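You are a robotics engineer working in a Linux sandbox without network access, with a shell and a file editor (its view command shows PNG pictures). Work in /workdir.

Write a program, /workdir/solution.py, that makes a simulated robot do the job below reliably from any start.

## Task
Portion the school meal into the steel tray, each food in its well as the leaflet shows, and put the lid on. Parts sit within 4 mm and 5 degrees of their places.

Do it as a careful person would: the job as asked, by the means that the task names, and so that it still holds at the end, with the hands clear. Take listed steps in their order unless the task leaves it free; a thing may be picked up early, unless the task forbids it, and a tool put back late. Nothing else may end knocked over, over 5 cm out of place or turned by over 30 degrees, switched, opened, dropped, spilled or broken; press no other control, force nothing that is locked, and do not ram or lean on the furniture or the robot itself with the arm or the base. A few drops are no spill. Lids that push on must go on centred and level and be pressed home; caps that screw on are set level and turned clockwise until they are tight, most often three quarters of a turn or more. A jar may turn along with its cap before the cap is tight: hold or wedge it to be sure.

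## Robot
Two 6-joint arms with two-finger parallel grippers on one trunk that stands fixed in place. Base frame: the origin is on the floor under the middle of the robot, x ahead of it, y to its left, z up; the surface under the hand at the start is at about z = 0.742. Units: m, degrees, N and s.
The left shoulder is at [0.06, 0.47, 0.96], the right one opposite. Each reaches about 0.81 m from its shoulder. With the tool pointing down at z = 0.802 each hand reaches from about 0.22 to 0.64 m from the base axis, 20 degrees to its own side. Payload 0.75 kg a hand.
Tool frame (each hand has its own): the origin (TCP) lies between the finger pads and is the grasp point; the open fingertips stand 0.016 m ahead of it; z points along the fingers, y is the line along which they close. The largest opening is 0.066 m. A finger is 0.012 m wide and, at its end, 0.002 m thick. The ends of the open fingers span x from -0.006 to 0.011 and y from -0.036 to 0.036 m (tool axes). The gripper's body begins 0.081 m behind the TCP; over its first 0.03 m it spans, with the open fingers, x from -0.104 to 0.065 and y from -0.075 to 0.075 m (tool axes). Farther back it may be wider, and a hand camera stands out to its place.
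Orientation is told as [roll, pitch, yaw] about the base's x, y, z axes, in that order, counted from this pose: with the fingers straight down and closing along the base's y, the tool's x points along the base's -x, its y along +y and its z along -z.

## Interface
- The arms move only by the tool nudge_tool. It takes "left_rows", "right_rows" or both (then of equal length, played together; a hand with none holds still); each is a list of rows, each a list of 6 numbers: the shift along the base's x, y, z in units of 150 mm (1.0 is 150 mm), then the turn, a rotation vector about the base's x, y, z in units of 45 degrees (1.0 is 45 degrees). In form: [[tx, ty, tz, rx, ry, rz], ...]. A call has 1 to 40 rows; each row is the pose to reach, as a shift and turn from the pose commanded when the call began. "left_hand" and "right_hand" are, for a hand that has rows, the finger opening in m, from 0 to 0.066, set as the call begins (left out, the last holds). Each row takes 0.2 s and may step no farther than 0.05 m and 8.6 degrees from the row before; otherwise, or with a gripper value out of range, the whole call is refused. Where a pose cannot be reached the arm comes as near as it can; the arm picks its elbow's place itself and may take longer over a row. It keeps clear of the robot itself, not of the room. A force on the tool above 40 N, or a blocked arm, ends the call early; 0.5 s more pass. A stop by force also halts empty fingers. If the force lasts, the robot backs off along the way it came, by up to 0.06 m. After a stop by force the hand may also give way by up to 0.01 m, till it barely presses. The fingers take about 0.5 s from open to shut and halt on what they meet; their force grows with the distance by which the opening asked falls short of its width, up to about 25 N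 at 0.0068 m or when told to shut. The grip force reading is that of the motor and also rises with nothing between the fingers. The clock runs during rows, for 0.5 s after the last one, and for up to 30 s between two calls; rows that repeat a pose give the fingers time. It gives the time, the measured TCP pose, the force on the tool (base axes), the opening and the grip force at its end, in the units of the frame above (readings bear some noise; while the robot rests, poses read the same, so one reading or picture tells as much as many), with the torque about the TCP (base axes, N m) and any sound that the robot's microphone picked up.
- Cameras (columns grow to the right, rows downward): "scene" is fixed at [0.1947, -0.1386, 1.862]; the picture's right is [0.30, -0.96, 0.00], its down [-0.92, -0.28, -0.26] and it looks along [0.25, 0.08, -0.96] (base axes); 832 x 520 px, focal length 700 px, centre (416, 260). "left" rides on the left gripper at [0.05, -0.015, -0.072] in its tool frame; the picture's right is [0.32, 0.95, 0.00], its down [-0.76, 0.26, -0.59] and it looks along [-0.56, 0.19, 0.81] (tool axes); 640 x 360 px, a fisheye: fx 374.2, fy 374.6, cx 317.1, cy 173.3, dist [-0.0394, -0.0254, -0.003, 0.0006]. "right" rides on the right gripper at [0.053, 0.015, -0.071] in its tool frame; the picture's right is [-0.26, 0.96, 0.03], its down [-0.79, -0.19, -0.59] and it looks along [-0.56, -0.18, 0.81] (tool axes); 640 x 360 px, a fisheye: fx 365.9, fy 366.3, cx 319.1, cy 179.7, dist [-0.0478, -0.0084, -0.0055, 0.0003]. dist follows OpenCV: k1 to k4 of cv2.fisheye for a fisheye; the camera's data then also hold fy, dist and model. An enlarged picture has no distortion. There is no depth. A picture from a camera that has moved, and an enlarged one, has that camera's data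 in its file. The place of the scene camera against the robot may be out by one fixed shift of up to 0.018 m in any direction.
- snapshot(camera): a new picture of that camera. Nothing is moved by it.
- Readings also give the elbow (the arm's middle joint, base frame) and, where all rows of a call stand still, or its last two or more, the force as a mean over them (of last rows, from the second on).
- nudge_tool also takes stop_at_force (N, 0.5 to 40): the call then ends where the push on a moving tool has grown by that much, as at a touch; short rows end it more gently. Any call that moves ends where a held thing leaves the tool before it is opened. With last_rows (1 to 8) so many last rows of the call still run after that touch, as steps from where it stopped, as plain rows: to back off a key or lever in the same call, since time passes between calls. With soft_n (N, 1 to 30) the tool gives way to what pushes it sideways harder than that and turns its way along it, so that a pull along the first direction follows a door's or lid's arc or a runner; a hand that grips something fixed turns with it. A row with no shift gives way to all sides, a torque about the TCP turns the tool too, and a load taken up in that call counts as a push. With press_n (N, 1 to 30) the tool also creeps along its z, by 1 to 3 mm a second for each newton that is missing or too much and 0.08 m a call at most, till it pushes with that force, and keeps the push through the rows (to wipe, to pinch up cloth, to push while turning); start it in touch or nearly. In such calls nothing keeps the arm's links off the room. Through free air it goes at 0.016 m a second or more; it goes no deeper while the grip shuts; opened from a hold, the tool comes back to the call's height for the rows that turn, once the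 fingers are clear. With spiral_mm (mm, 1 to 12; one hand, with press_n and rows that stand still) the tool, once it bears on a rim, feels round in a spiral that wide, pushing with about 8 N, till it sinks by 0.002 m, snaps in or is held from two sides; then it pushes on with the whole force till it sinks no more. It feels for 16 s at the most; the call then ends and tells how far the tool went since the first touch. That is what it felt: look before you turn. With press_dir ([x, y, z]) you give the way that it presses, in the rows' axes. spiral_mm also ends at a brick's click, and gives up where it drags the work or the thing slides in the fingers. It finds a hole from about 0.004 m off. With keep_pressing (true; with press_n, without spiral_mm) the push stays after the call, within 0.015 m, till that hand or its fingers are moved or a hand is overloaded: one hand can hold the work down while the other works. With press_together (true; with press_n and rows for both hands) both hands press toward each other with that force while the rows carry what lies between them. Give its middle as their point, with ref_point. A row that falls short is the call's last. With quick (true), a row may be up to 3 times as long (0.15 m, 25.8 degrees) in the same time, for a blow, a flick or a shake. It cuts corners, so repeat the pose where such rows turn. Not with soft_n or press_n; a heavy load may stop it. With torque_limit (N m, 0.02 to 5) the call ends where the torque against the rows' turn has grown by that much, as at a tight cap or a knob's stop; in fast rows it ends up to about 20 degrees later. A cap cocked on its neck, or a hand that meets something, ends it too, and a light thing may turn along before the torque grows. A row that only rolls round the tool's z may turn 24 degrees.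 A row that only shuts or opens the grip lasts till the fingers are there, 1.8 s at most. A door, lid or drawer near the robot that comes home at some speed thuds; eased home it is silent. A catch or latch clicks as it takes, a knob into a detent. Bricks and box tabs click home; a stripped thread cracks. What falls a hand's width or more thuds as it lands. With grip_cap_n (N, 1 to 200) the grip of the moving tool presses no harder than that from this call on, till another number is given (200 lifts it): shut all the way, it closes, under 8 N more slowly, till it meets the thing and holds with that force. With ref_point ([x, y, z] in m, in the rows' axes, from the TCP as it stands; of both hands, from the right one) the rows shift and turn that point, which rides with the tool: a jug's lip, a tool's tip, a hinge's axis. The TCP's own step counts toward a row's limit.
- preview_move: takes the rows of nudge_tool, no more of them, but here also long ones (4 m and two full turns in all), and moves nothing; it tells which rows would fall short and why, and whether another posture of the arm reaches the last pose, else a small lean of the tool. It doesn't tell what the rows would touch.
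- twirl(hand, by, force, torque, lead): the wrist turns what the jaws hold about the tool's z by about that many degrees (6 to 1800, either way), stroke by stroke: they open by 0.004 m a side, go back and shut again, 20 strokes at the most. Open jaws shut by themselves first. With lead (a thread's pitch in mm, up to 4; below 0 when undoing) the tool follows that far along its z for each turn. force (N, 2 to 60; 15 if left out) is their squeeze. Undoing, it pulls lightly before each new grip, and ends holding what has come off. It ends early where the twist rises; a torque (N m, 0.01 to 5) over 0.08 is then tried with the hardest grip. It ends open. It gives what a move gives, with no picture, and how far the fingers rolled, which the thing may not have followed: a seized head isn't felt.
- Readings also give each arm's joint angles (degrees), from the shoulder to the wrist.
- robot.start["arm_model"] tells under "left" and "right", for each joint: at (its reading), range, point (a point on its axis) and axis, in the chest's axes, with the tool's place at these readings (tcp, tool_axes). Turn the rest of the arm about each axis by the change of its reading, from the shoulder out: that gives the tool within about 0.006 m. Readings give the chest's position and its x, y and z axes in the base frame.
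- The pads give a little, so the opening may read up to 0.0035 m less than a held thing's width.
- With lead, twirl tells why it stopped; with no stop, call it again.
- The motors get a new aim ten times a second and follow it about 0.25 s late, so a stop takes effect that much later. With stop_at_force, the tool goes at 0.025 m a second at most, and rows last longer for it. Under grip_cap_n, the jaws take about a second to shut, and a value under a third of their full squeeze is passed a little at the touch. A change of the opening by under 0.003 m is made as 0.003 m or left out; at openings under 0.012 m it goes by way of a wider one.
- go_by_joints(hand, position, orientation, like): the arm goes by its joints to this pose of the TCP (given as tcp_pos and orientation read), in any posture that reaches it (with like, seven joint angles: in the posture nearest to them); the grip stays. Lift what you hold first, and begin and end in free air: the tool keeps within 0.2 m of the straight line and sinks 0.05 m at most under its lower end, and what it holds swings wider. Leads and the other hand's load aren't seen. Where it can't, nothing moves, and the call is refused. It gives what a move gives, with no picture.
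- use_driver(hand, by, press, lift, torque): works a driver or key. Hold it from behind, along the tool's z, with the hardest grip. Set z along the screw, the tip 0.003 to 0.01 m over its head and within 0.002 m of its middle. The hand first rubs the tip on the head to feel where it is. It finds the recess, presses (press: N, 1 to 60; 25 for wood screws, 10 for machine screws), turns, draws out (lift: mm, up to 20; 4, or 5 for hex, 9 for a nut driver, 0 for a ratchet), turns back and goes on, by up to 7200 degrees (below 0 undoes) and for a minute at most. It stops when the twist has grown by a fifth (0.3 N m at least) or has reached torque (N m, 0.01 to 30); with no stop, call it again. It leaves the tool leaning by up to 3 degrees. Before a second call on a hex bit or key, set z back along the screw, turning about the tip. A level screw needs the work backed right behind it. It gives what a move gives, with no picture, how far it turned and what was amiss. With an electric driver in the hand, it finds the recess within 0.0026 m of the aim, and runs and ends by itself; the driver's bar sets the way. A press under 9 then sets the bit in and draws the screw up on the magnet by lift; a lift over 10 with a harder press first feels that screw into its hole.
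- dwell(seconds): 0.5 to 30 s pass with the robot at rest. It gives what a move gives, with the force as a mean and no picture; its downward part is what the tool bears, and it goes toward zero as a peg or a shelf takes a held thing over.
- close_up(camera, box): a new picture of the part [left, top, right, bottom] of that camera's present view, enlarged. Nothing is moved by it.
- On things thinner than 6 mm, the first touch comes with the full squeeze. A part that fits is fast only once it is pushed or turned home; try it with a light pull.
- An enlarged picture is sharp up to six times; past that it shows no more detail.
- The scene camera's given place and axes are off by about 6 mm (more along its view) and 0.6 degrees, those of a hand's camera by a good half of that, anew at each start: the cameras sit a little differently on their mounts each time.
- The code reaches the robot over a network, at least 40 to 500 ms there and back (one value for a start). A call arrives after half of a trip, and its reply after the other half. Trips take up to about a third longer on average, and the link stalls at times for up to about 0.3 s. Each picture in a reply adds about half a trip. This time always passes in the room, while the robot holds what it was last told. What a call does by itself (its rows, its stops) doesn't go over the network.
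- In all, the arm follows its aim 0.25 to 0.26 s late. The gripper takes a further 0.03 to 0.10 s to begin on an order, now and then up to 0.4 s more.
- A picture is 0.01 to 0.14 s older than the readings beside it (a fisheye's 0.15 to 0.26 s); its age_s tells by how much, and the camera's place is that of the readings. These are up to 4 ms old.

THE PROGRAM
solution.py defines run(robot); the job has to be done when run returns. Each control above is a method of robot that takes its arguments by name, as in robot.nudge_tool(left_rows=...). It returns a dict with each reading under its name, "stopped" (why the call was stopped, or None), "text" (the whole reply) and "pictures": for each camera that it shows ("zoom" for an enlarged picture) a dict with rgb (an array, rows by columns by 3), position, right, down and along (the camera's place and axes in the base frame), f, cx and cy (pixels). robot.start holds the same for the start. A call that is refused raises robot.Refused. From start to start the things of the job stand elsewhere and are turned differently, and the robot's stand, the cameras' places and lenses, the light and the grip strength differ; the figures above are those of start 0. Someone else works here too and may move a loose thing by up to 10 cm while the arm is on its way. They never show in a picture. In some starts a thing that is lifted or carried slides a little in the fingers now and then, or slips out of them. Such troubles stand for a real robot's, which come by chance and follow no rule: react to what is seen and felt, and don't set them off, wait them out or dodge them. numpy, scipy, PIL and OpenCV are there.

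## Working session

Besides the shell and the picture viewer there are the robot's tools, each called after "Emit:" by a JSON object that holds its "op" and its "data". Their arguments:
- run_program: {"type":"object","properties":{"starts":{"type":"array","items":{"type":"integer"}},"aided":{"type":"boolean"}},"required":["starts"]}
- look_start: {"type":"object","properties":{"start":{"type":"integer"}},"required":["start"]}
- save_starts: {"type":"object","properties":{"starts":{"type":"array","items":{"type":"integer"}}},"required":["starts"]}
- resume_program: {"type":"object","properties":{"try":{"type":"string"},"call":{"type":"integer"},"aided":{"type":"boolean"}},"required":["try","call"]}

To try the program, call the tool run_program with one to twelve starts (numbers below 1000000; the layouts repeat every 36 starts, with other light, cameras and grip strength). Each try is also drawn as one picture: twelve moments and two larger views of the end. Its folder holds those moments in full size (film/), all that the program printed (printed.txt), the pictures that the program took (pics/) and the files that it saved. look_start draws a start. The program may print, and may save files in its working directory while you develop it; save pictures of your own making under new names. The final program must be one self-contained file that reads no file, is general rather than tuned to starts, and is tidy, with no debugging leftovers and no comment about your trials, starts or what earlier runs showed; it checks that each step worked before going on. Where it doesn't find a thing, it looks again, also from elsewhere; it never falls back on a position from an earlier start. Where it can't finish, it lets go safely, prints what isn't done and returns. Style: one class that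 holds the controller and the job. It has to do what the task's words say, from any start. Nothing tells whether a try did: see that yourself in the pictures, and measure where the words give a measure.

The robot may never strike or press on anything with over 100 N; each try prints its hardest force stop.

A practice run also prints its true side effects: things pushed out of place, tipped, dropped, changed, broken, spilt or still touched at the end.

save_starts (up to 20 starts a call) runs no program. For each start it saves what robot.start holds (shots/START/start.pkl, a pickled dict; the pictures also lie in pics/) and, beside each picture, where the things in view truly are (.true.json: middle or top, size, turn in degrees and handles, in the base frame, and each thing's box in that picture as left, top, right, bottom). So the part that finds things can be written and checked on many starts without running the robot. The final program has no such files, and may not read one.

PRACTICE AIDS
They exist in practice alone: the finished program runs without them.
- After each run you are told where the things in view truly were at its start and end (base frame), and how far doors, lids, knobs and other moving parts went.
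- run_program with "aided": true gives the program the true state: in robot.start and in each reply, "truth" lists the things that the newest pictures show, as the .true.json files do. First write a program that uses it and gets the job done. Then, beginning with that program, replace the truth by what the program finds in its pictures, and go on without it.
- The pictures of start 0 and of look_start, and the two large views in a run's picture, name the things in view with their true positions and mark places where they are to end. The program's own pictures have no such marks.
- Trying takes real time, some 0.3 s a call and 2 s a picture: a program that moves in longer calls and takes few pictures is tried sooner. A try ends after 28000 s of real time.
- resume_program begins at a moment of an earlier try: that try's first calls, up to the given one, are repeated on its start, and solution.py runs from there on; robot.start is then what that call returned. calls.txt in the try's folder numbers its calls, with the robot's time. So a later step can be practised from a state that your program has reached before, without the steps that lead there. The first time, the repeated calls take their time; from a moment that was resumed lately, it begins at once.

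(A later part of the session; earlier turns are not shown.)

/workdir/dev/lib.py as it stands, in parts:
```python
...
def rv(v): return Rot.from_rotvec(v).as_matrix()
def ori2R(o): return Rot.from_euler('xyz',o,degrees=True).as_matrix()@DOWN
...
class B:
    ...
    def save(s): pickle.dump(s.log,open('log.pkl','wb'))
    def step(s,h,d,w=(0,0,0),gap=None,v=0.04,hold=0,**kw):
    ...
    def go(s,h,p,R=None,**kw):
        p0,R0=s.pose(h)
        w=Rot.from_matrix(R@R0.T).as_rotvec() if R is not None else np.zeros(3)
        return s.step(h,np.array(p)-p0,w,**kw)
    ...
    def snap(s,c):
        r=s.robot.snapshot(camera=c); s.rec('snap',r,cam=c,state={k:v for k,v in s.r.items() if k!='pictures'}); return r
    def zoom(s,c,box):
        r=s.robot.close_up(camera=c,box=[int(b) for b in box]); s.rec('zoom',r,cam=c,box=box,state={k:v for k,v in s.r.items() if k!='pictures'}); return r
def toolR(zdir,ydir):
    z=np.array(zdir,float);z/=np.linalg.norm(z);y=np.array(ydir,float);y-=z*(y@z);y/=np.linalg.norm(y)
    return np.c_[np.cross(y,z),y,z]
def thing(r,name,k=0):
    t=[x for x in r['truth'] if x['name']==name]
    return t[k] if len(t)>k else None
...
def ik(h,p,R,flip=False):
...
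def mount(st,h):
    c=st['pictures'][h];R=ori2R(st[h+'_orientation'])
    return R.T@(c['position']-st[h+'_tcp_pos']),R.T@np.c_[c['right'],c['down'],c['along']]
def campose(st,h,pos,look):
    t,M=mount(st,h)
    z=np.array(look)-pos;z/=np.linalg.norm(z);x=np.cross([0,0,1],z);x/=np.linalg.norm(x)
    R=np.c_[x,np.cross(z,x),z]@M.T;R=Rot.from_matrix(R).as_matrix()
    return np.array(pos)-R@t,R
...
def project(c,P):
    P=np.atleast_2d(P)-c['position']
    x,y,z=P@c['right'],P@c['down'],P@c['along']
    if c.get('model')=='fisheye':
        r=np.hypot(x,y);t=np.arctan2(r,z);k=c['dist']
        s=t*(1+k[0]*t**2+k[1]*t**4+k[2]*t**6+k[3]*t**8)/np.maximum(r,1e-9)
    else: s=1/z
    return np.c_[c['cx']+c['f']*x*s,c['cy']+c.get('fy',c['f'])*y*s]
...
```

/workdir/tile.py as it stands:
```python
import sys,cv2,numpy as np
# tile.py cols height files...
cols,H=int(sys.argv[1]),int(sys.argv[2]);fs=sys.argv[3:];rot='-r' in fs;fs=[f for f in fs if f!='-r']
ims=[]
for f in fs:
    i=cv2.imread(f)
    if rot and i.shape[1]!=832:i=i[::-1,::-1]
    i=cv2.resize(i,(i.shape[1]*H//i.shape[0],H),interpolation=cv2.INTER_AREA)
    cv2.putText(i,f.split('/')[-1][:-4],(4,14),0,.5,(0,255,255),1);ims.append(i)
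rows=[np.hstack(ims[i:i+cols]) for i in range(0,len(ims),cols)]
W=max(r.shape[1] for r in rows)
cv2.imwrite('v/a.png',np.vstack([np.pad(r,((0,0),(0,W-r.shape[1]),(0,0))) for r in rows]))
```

View /workdir/v/a.png

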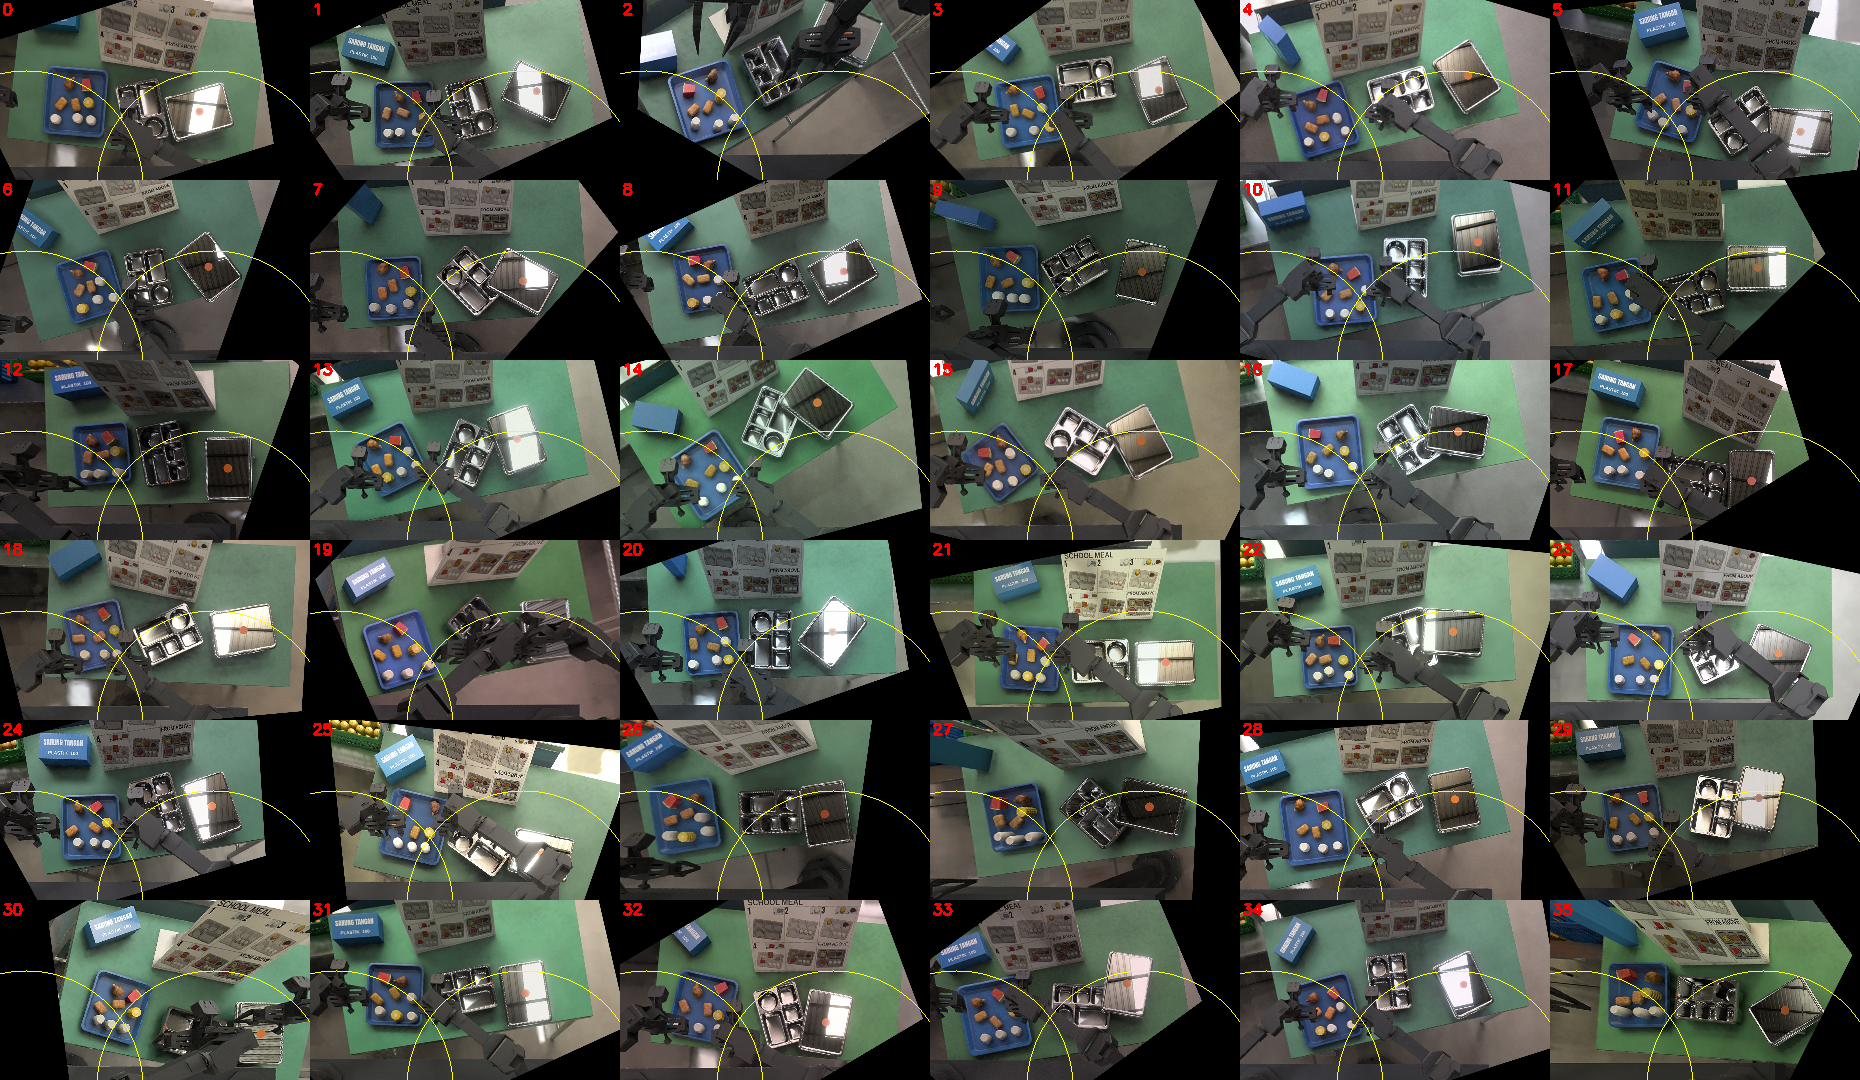

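```bash
cd /workdir
cat > dev/e7.py <<'E'
import time
def run(robot):
    b=B(robot);st=robot.start
    c=st['pictures']['scene']
    b.go('left',[0.25,0.7,1.05]);b.go('right',[0.25,-0.75,1.05])
    def zs(p,w):
        uv=project(c,np.array(p))[0];t0=time.time();b.zoom('scene',[uv[0]-w,uv[1]-w*.625,uv[0]+w,uv[1]+w*.625]);return time.time()-t0
    for x in st['truth']:
        if x['name'].split()[0] in('fried','watermelon'):zs(x['centre'],69)
    print('scene zoom s',zs(thing(st,'school meal tray')['centre'],170))
    b.zoom('scene',[480,25,600,110])
    h='left'
    for k,(y,p) in enumerate(((c['right'],[0.5,0.2,1.1]),(c['along'],[0.5,0.2,1.1]))):
        p=np.array(p);v=p-c['position'];v/=np.linalg.norm(v);z=np.array([1,-.5,0.]);z-=v*(z@v)
        R=toolR(z,v if k else np.cross(z,v))
        b.go(h,p,R);zs(p-R[:,2]*0.09,170)
    t0=time.time();b.snap(h);print('snap',time.time()-t0)
    for box in([0,0,640,360],[100,0,540,360],[140,0,500,360]):
        t0=time.time();r=b.zoom(h,box);print(time.time()-t0,r['text'],{k:(v if k!='rgb' else v.shape) for k,v in r['pictures']['zoom'].items()})
    for name in('fried drumstick','watermelon piece'):
        k=np.array(thing(st,name)['centre'])
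        for d in([-0.02,0.01,0.16],[-0.14,0.06,0.075]):
            p,R=campose(st,h,k+d,k)
            b.go(h,p+[0,0,.06],R);b.go(h,p,R);b.zoom(h,[220,80,420,280]);b.step(h,[0,0,.06])
    b.save()
E
cat dev/lib.py dev/e7.py > solution.py
```

```text
(no output)
```

Emit:
{"op": "run_program", "data": {"starts": [28], "aided": true}}

```text
start 28: the program ran to its end; ended at 33 s after 30 calls; force stops 0; side effects: none; picture: runs/011_start28/film.png
truly, at the start (base frame, m): school meal tray middle [0.581, -0.147, 0.764], turned 29.0 degrees; rice round middle [0.375, 0.262, 0.764], turned -166.0 degrees; rice round middle [0.369, 0.171, 0.764], turned 62.0 degrees; rice round middle [0.38, 0.101, 0.764], turned 63.0 degrees; tempeh block middle [0.462, 0.273, 0.754], turned -54.0 degrees; tempeh block middle [0.449, 0.208, 0.754], turned -167.0 degrees; fried drumstick middle [0.578, 0.293, 0.761], turned 136.0 degrees; corn cob piece middle [0.48, 0.153, 0.763], turned -62.0 degrees; watermelon piece middle [0.57, 0.174, 0.758], turned -167.0 degrees; school meal tray lid middle [0.591, -0.451, 0.795], turned 101.0 degrees; serving pan middle [0.472, 0.214, 0.754], turned -82.0 degrees
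truly, at the end (base frame, m): school meal tray middle [0.581, -0.147, 0.764], turned 29.0 degrees; rice round middle [0.375, 0.262, 0.764], turned -166.0 degrees; rice round middle [0.369, 0.171, 0.764], turned 62.0 degrees; rice round middle [0.38, 0.101, 0.764], turned 63.0 degrees; tempeh block middle [0.462, 0.273, 0.754], turned -54.0 degrees; tempeh block middle [0.449, 0.208, 0.754], turned -167.0 degrees; fried drumstick middle [0.578, 0.293, 0.761], turned 136.0 degrees; corn cob piece middle [0.48, 0.153, 0.763], turned -62.0 degrees; watermelon piece middle [0.57, 0.174, 0.758], turned -167.0 degrees; school meal tray lid middle [0.591, -0.451, 0.795], turned 101.0 degrees; serving pan middle [0.472, 0.214, 0.754], turned -82.0 degrees; serving glove box middle [0.752, 0.451, 0.771], turned -70.0 degrees
scene zoom s 0.5431969165802002
snap 1.2093229293823242
0.7681550979614258 0.56 times; it has an f, cx and cy of its own {'position': array([0.4167, 0.191 , 1.0721]), 'right': array([ 0.1547,  0.17  , -0.9733]), 'down': array([-0.1588,  0.9765,  0.1454]), 'along': array([0.9751, 0.132 , 0.1781]), 'f': 203.6, 'cx': 303.0, 'cy': 320.2, 'age_s': 0.239, 'rgb': (640, 640, 3)}
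0.9314572811126709 1.11 times; it has an f, cx and cy of its own {'position': array([0.4167, 0.191 , 1.0721]), 'right': array([ 0.1547,  0.17  , -0.9733]), 'down': array([-0.1589,  0.9765,  0.1453]), 'along': array([0.9751, 0.132 , 0.1781]), 'f': 401.1, 'cx': 306.0, 'cy': 320.2, 'age_s': 0.256, 'rgb': (640, 640, 3)}
0.8420920372009277 1.43 times; it has an f, cx and cy of its own {'position': array([0.4167, 0.191 , 1.0721]), 'right': array([ 0.1547,  0.17  , -0.9733]), 'down': array([-0.1589,  0.9765,  0.1453]), 'along': array([0.9751, 0.1321, 0.1781]), 'f': 519.0, 'cx': 305.0, 'cy': 320.3, 'age_s': 0.229, 'rgb': (640, 640, 3)}
```

```bash
cd /workdir; ls runs/011_start28/pics/*zoom.png | tr '\n' ' '; python3 tile.py 3 390 $(ls runs/011_start28/pics/*zoom.png | head -6); cp v/a.png v/b.png;  python3 tile.py 3 450 $(ls runs/011_start28/pics/*zoom.png | sed -n '7,8p;10,13p')
```

```text
runs/011_start28/pics/004_zoom.png runs/011_start28/pics/005_zoom.png runs/011_start28/pics/006_zoom.png runs/011_start28/pics/007_zoom.png runs/011_start28/pics/009_zoom.png runs/011_start28/pics/012_zoom.png runs/011_start28/pics/014_zoom.png runs/011_start28/pics/015_zoom.png runs/011_start28/pics/016_zoom.png runs/011_start28/pics/020_zoom.png runs/011_start28/pics/024_zoom.png runs/011_start28/pics/029_zoom.png runs/011_start28/pics/034_zoom.png 
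```

View /workdir/v/b.png

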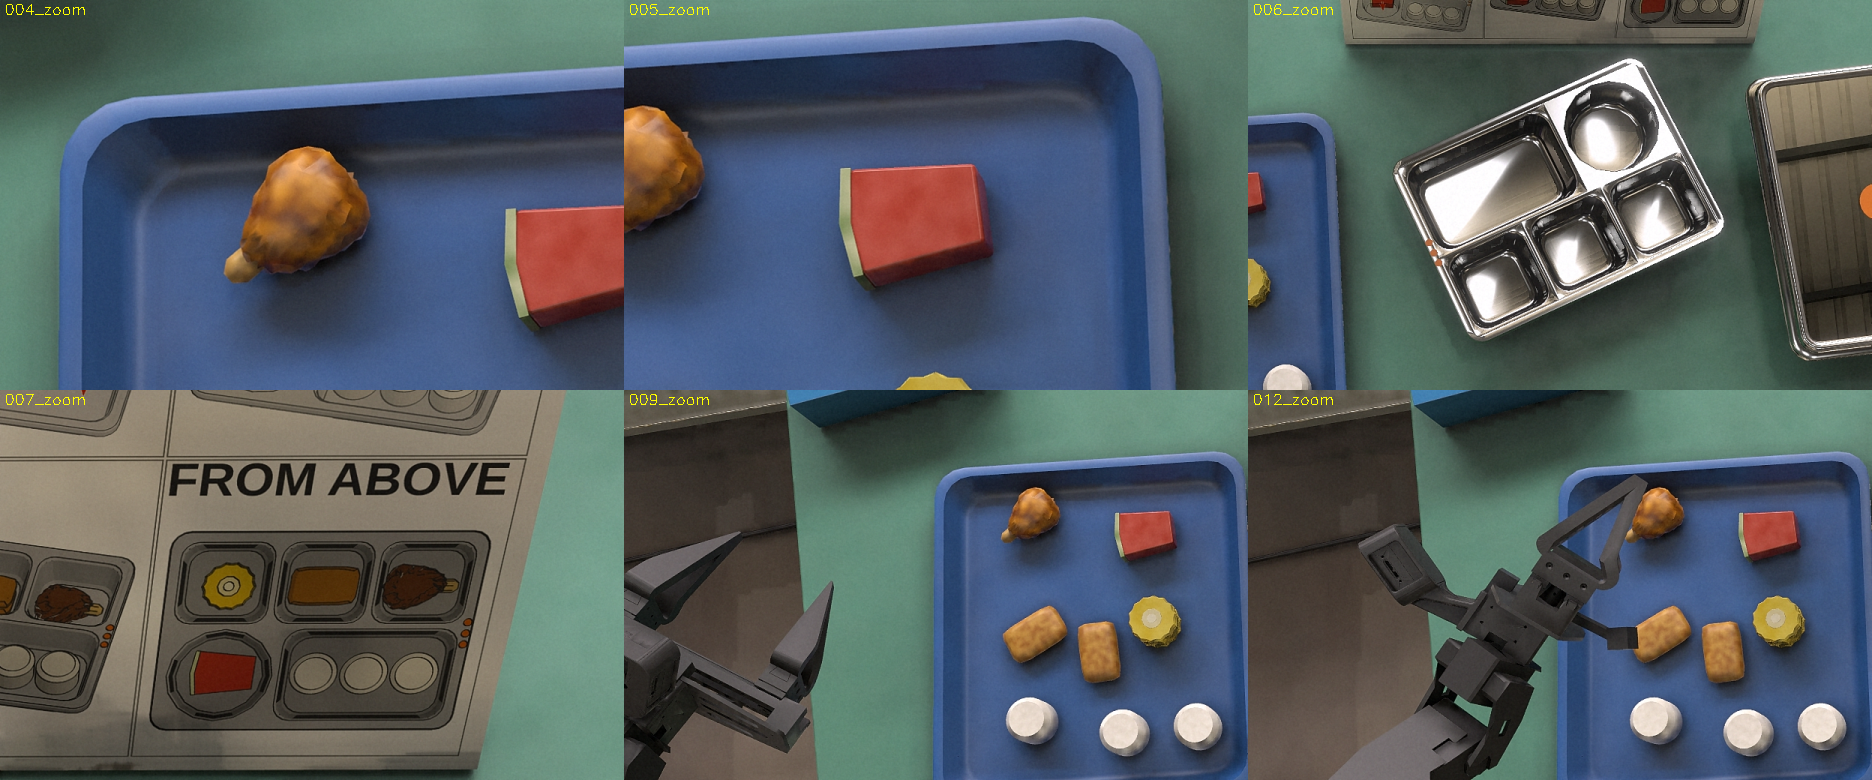

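View /workdir/v/a.png

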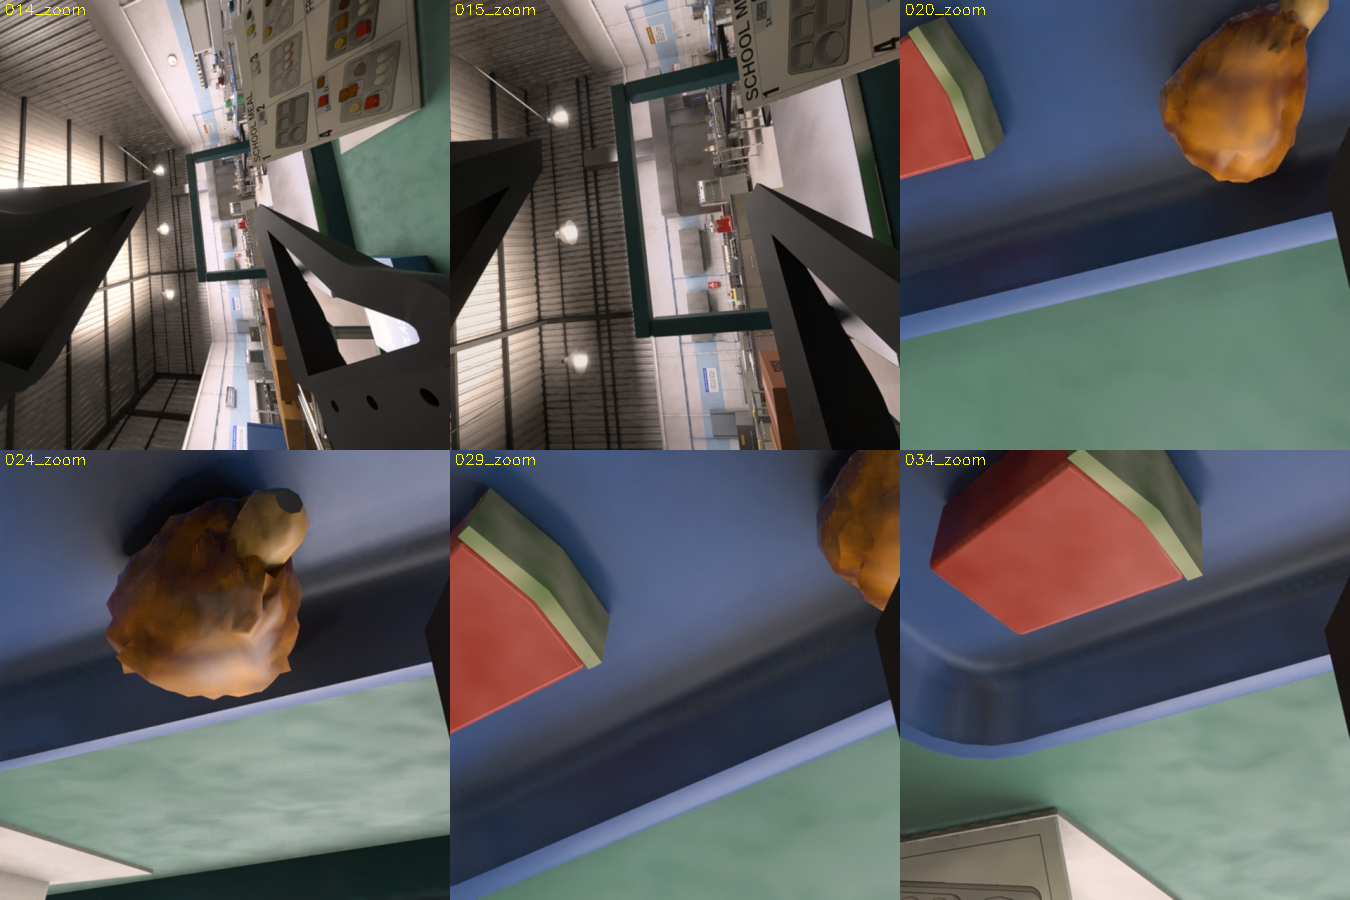

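```bash
cd /workdir; cat > dev/meas.py <<'E'
import sys;sys.path.insert(0,'dev')
from lib import *
L=pickle.load(open('runs/011_start28/log.pkl','rb'));Z=[l for l in L if l['tag']=='zoom']
out=[]
for l,ax in((Z[4],1),(Z[5],0)):
    c=l['r']['pictures']['zoom'];s=l['state'];p=np.array(s['left_tcp_pos']);R=ori2R(s['left_orientation'])
    U,V=np.meshgrid(np.arange(-140,140,1/3),np.arange(-170,40,1/3))
    P=p+U.reshape(-1,1)*R[:,ax]/1000+V.reshape(-1,1)*R[:,2]/1000
    uv=project(c,P).reshape(*U.shape,2).astype('f4');im=cv2.remap(c['rgb'][...,::-1],uv[...,0],uv[...,1],1)
    im=(255*(im/255.)**.7).astype('u1');g=im.copy()
    for u in range(-140,140,10):cv2.line(g,((u+140)*3,0),((u+140)*3,999),(0,255,255) if u%50==0 else(255,255,255),1)
    for v in range(-170,40,10):cv2.line(g,(0,(v+170)*3),(999,(v+170)*3),(0,255,255) if v%50==0 else(255,255,255),1)
    out.append(cv2.addWeighted(im,.75,g,.25,0))
cv2.imwrite('v/b.png',np.hstack(out))
im=Z[3]['r']['pictures']['zoom']['rgb'][...,::-1].copy();g=cv2.cvtColor(im,6).astype('f4')
from scipy.ndimage import map_coordinates as mc
c0=np.array([[228,188],[657,190],[636,456],[197,453]],float)
ls=[]
for i in range(4):
    a,b=c0[i],c0[(i+1)%4];d=(b-a)/np.linalg.norm(b-a);n=np.array([d[1],-d[0]]);pts=[]
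    for t in np.linspace(.15,.85,40):
        o=np.arange(-5,5,.1);q=a+(b-a)*t+o[:,None]*n;v=mc(g,q.T[::-1],order=3);pts.append(q[np.argmin(v)])
    vx,vy,x,y=cv2.fitLine(np.float32(pts),cv2.DIST_HUBER,0,.01,.01).ravel();ls.append(np.cross([x,y,1],[x+vx*100,y+vy*100,1]))
cs=np.array([np.cross(ls[i-1],ls[i]) for i in range(4)]);cs=cs[:,:2]/cs[:,2:];print(cs)
k=5;W,H=285,208
Hm=cv2.getPerspectiveTransform(np.float32(cs),np.float32(np.array([[-W/2,-H/2],[W/2,-H/2],[W/2,H/2],[-W/2,H/2]])*k+[750,550]))
w=cv2.warpPerspective(im,Hm,(1500,1100),flags=cv2.INTER_CUBIC);w=np.clip(w*1.9,0,255).astype('u1');cv2.imwrite('v/leaf.png',w);g=w.copy()
for u in range(0,1500,50):cv2.line(g,(u,0),(u,1100),(0,255,255) if (u-750)%250==0 else(255,255,255),1)
for v in range(0,1100,50):cv2.line(g,(0,v),(1500,v),(0,255,255) if (v-550)%250==0 else(255,255,255),1)
cv2.imwrite('v/a.png',cv2.addWeighted(w,.65,g,.35,0))
E
python3 dev/meas.py
```

```text
[[230.46046993 189.04557352]
 [661.02329881 187.76694046]
 [634.85963684 451.50600311]
 [197.75161834 452.75591754]]
```

View /workdir/v/b.png

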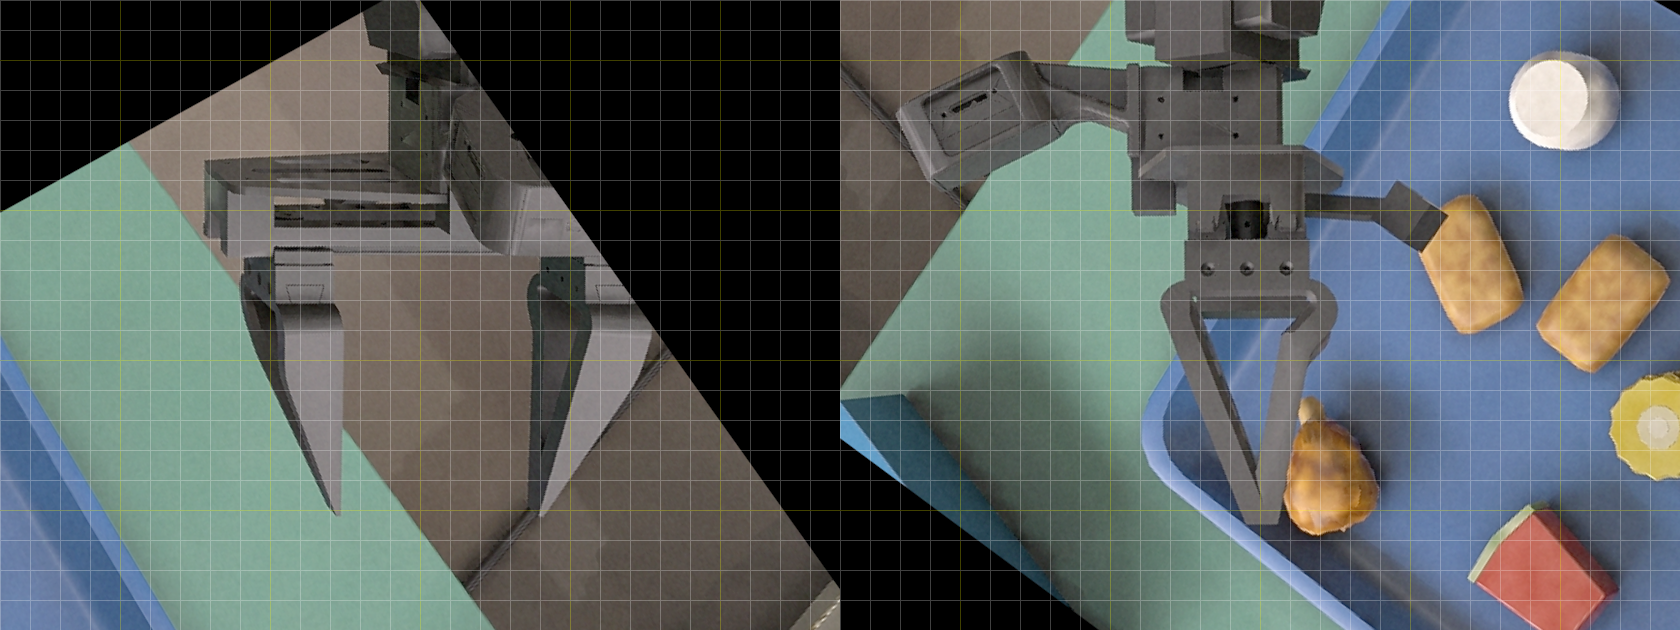

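View /workdir/v/a.png

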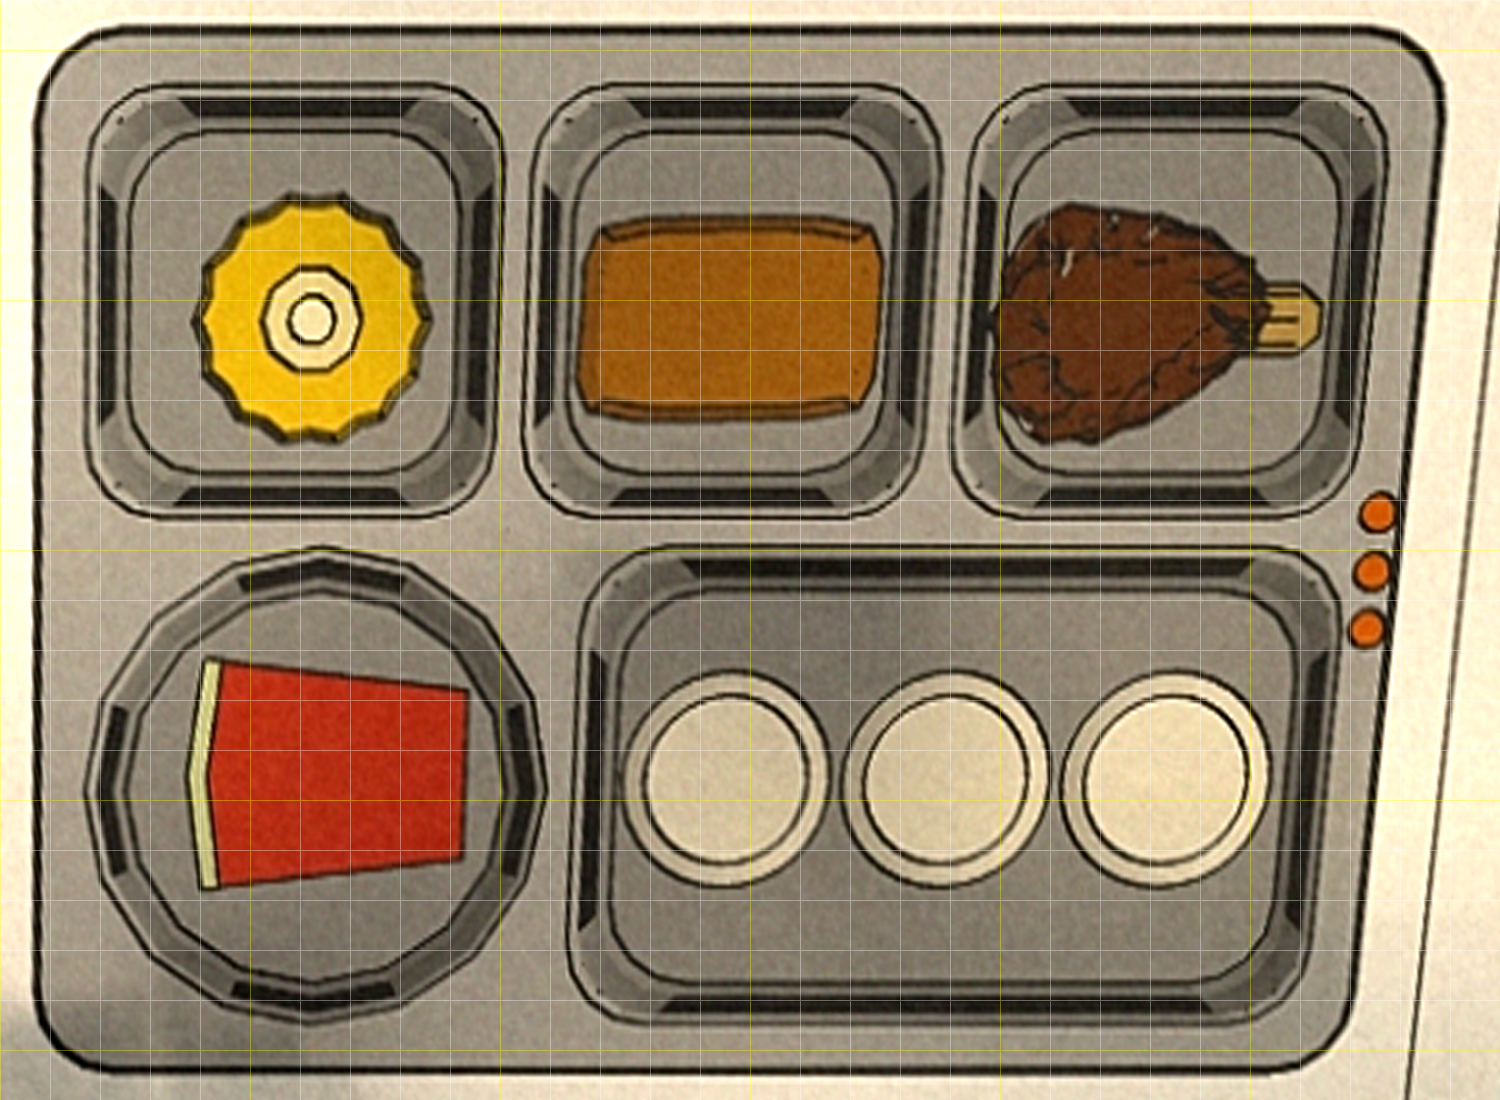

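```bash
cd /workdir; sed -i 's/\[657,190\],\[636,456\]/[657,188],[614,452]/' dev/meas.py; python3 dev/meas.py
```

```text
[[230.47058339 188.96403524]
 [651.92420124 187.86300163]
 [614.13901801 451.68158013]
 [197.7567198  452.71478777]]
```

View /workdir/v/a.png

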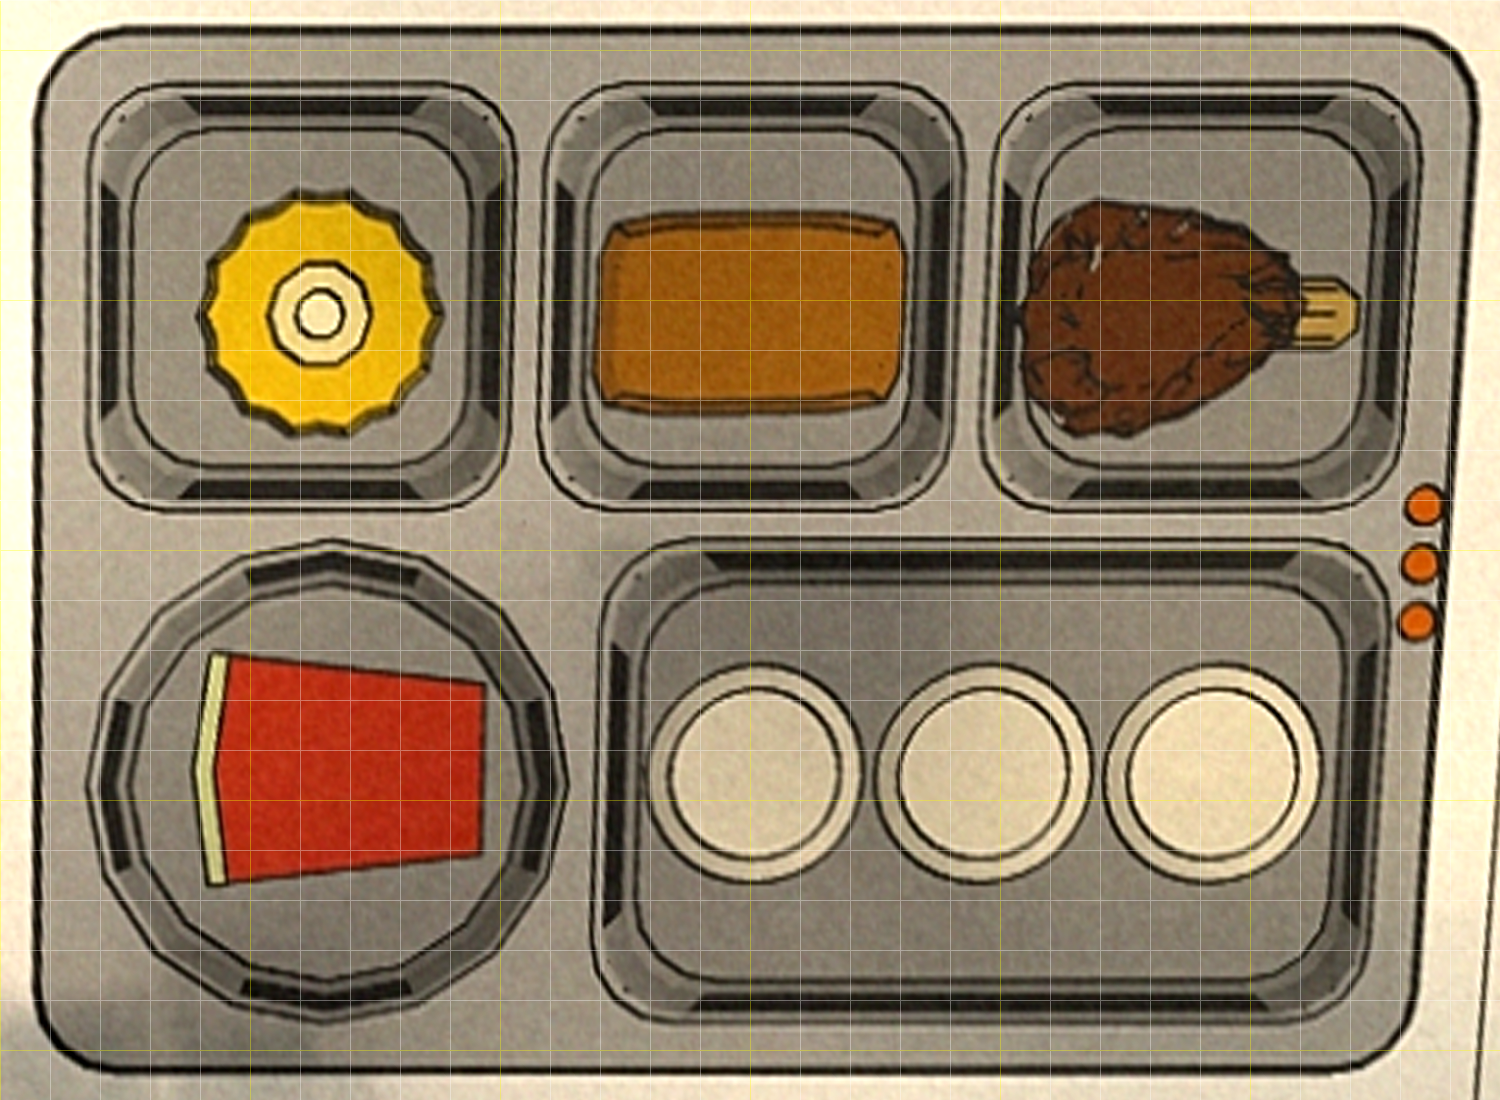

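```bash
cd /workdir; python3 - <<'E'
import cv2,numpy as np,re
cs=np.float32([[230.47,188.96],[651.92,187.86],[614.14,451.68],[197.76,452.71]]);k=5;W,H=285,208
Hm=cv2.getPerspectiveTransform(np.float32(np.array([[-W/2,-H/2],[W/2,-H/2],[W/2,H/2],[-W/2,H/2]])*k+[750,550]),cs)
p=cv2.perspectiveTransform(np.float32([[[1481,30],[1413,1070]]]),Hm)[0].round(1).tolist()
s=open('dev/meas.py').read().replace('[657,188],[614,452]',f'{p[0]},{p[1]}').replace('[228,188]','[230.5,189]').replace('np.arange(-5,5,.1)','np.arange(-2.5,2.5,.1)');open('dev/meas.py','w').write(s)
E
python3 dev/meas.py
```

```text
[[230.47357783 189.00045253]
 [657.32474644 187.79484814]
 [598.17998337 451.88421331]
 [197.81563965 452.64772691]]
```

View /workdir/v/a.png

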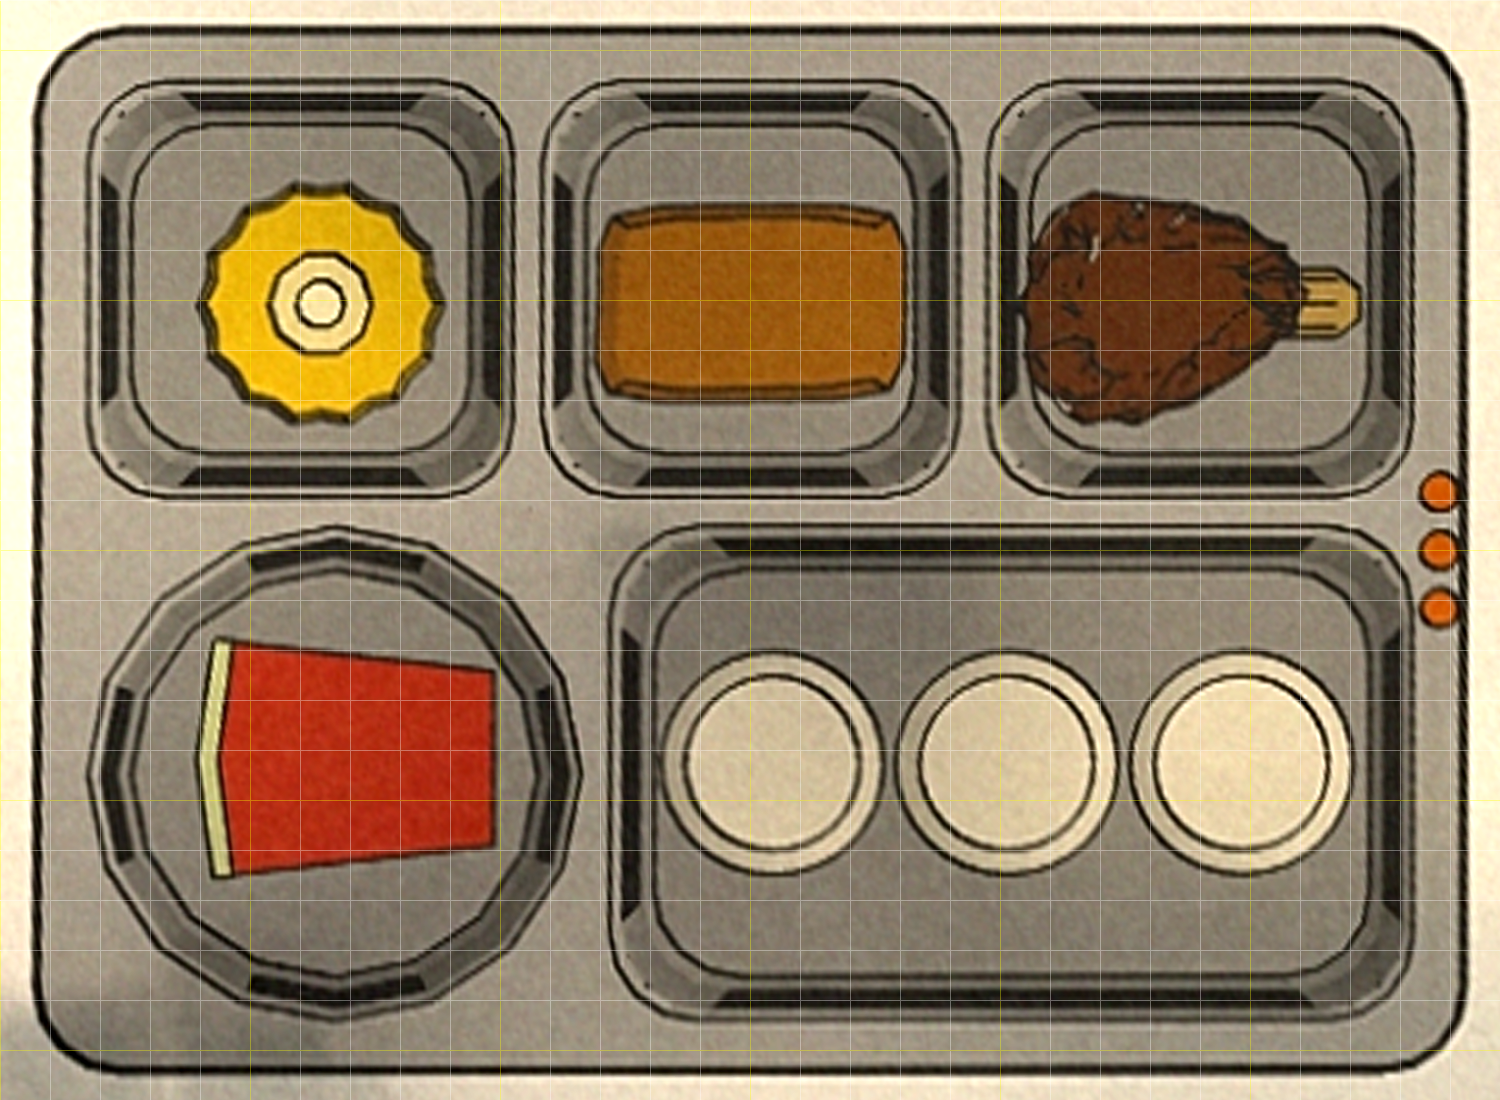

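```bash
cd /workdir
python3 - <<'E'
import json
print({(x['name'],x['tilt']) for s in range(36) for x in json.load(open(f'shots/{s}/pics/000_scene.true.json'))['things']})
import sys;sys.path.insert(0,'dev')
from lib import *
np.set_printoptions(precision=2,suppress=True)
st=pickle.load(open('shots/0/start.pkl','rb'))
for pos,look,roll in (([.30,-.25,1.15],[.65,-.05,.78],0),([.40,-.12,1.0],[.7,0.05,.80],-50),([.40,-.2,1.25],[.65,-.05,.78],70),([.42,-.45,1.0],[.75,-.1,.85],60),([.45,-.62,1.2],[.7,-.1,.8],-60),([.30,-.42,1.3],[.7,-.1,.8],-110),([.32,-.30,0.98],[.75,-.1,.85],110),([.33,-.08,1.12],[.55,.1,.78],20)):
    t,M=mount(st,'right');p,R=campose(st,'right',np.array(pos),look);z=R@M[:,2];R=rv(z*np.radians(roll))@R;p=pos-R@t
    print(p,ik('right',p,R).round(),ik('right',p,R,True).round()[4:])
E
```

```text
{('rice round', 0), ('serving pan', 0), ('corn cob piece', 0), ('school meal tray lid', 0), ('fried drumstick', 0), ('lid stand', 0), ('serving glove box', 0), ('serving glove box', 90), ('leaflet', 0), ('watermelon piece', 0), ('school meal tray', 0), ('tempeh block', 0)}
[ 0.36 -0.21  1.09] [41. -1.  0. 86. -0. 83. -4.] [180. -83. 176.]
[ 0.47 -0.08  0.96] [ 56.  32.   0.  72. -42.  64.  -9.] [138. -64. 171.]
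[ 0.44 -0.18  1.18] [23. 17.  0. 53. 37. 94. 46.] [-143.  -94. -134.]
[ 0.48 -0.39  0.98] [-13.  19.   0. 101.  61.  81. -59.] [-119.  -81.  121.]
[ 0.48 -0.55  1.15] [ -24.   -8.    0.   93.   31.   64. -154.] [-149.  -64.   26.]
[ 0.35 -0.38  1.23] [  40.  -39.    0.  111.  -42.   59. -102.] [138. -59.  78.]
[ 0.4  -0.27  0.96] [  8.  14.   0. 145. 129.  77. -65.] [-51. -77. 115.]
[ 0.38 -0.04  1.05] [49. 32.  0. 46. 12. 94. 12.] [-168.  -94. -168.]
```

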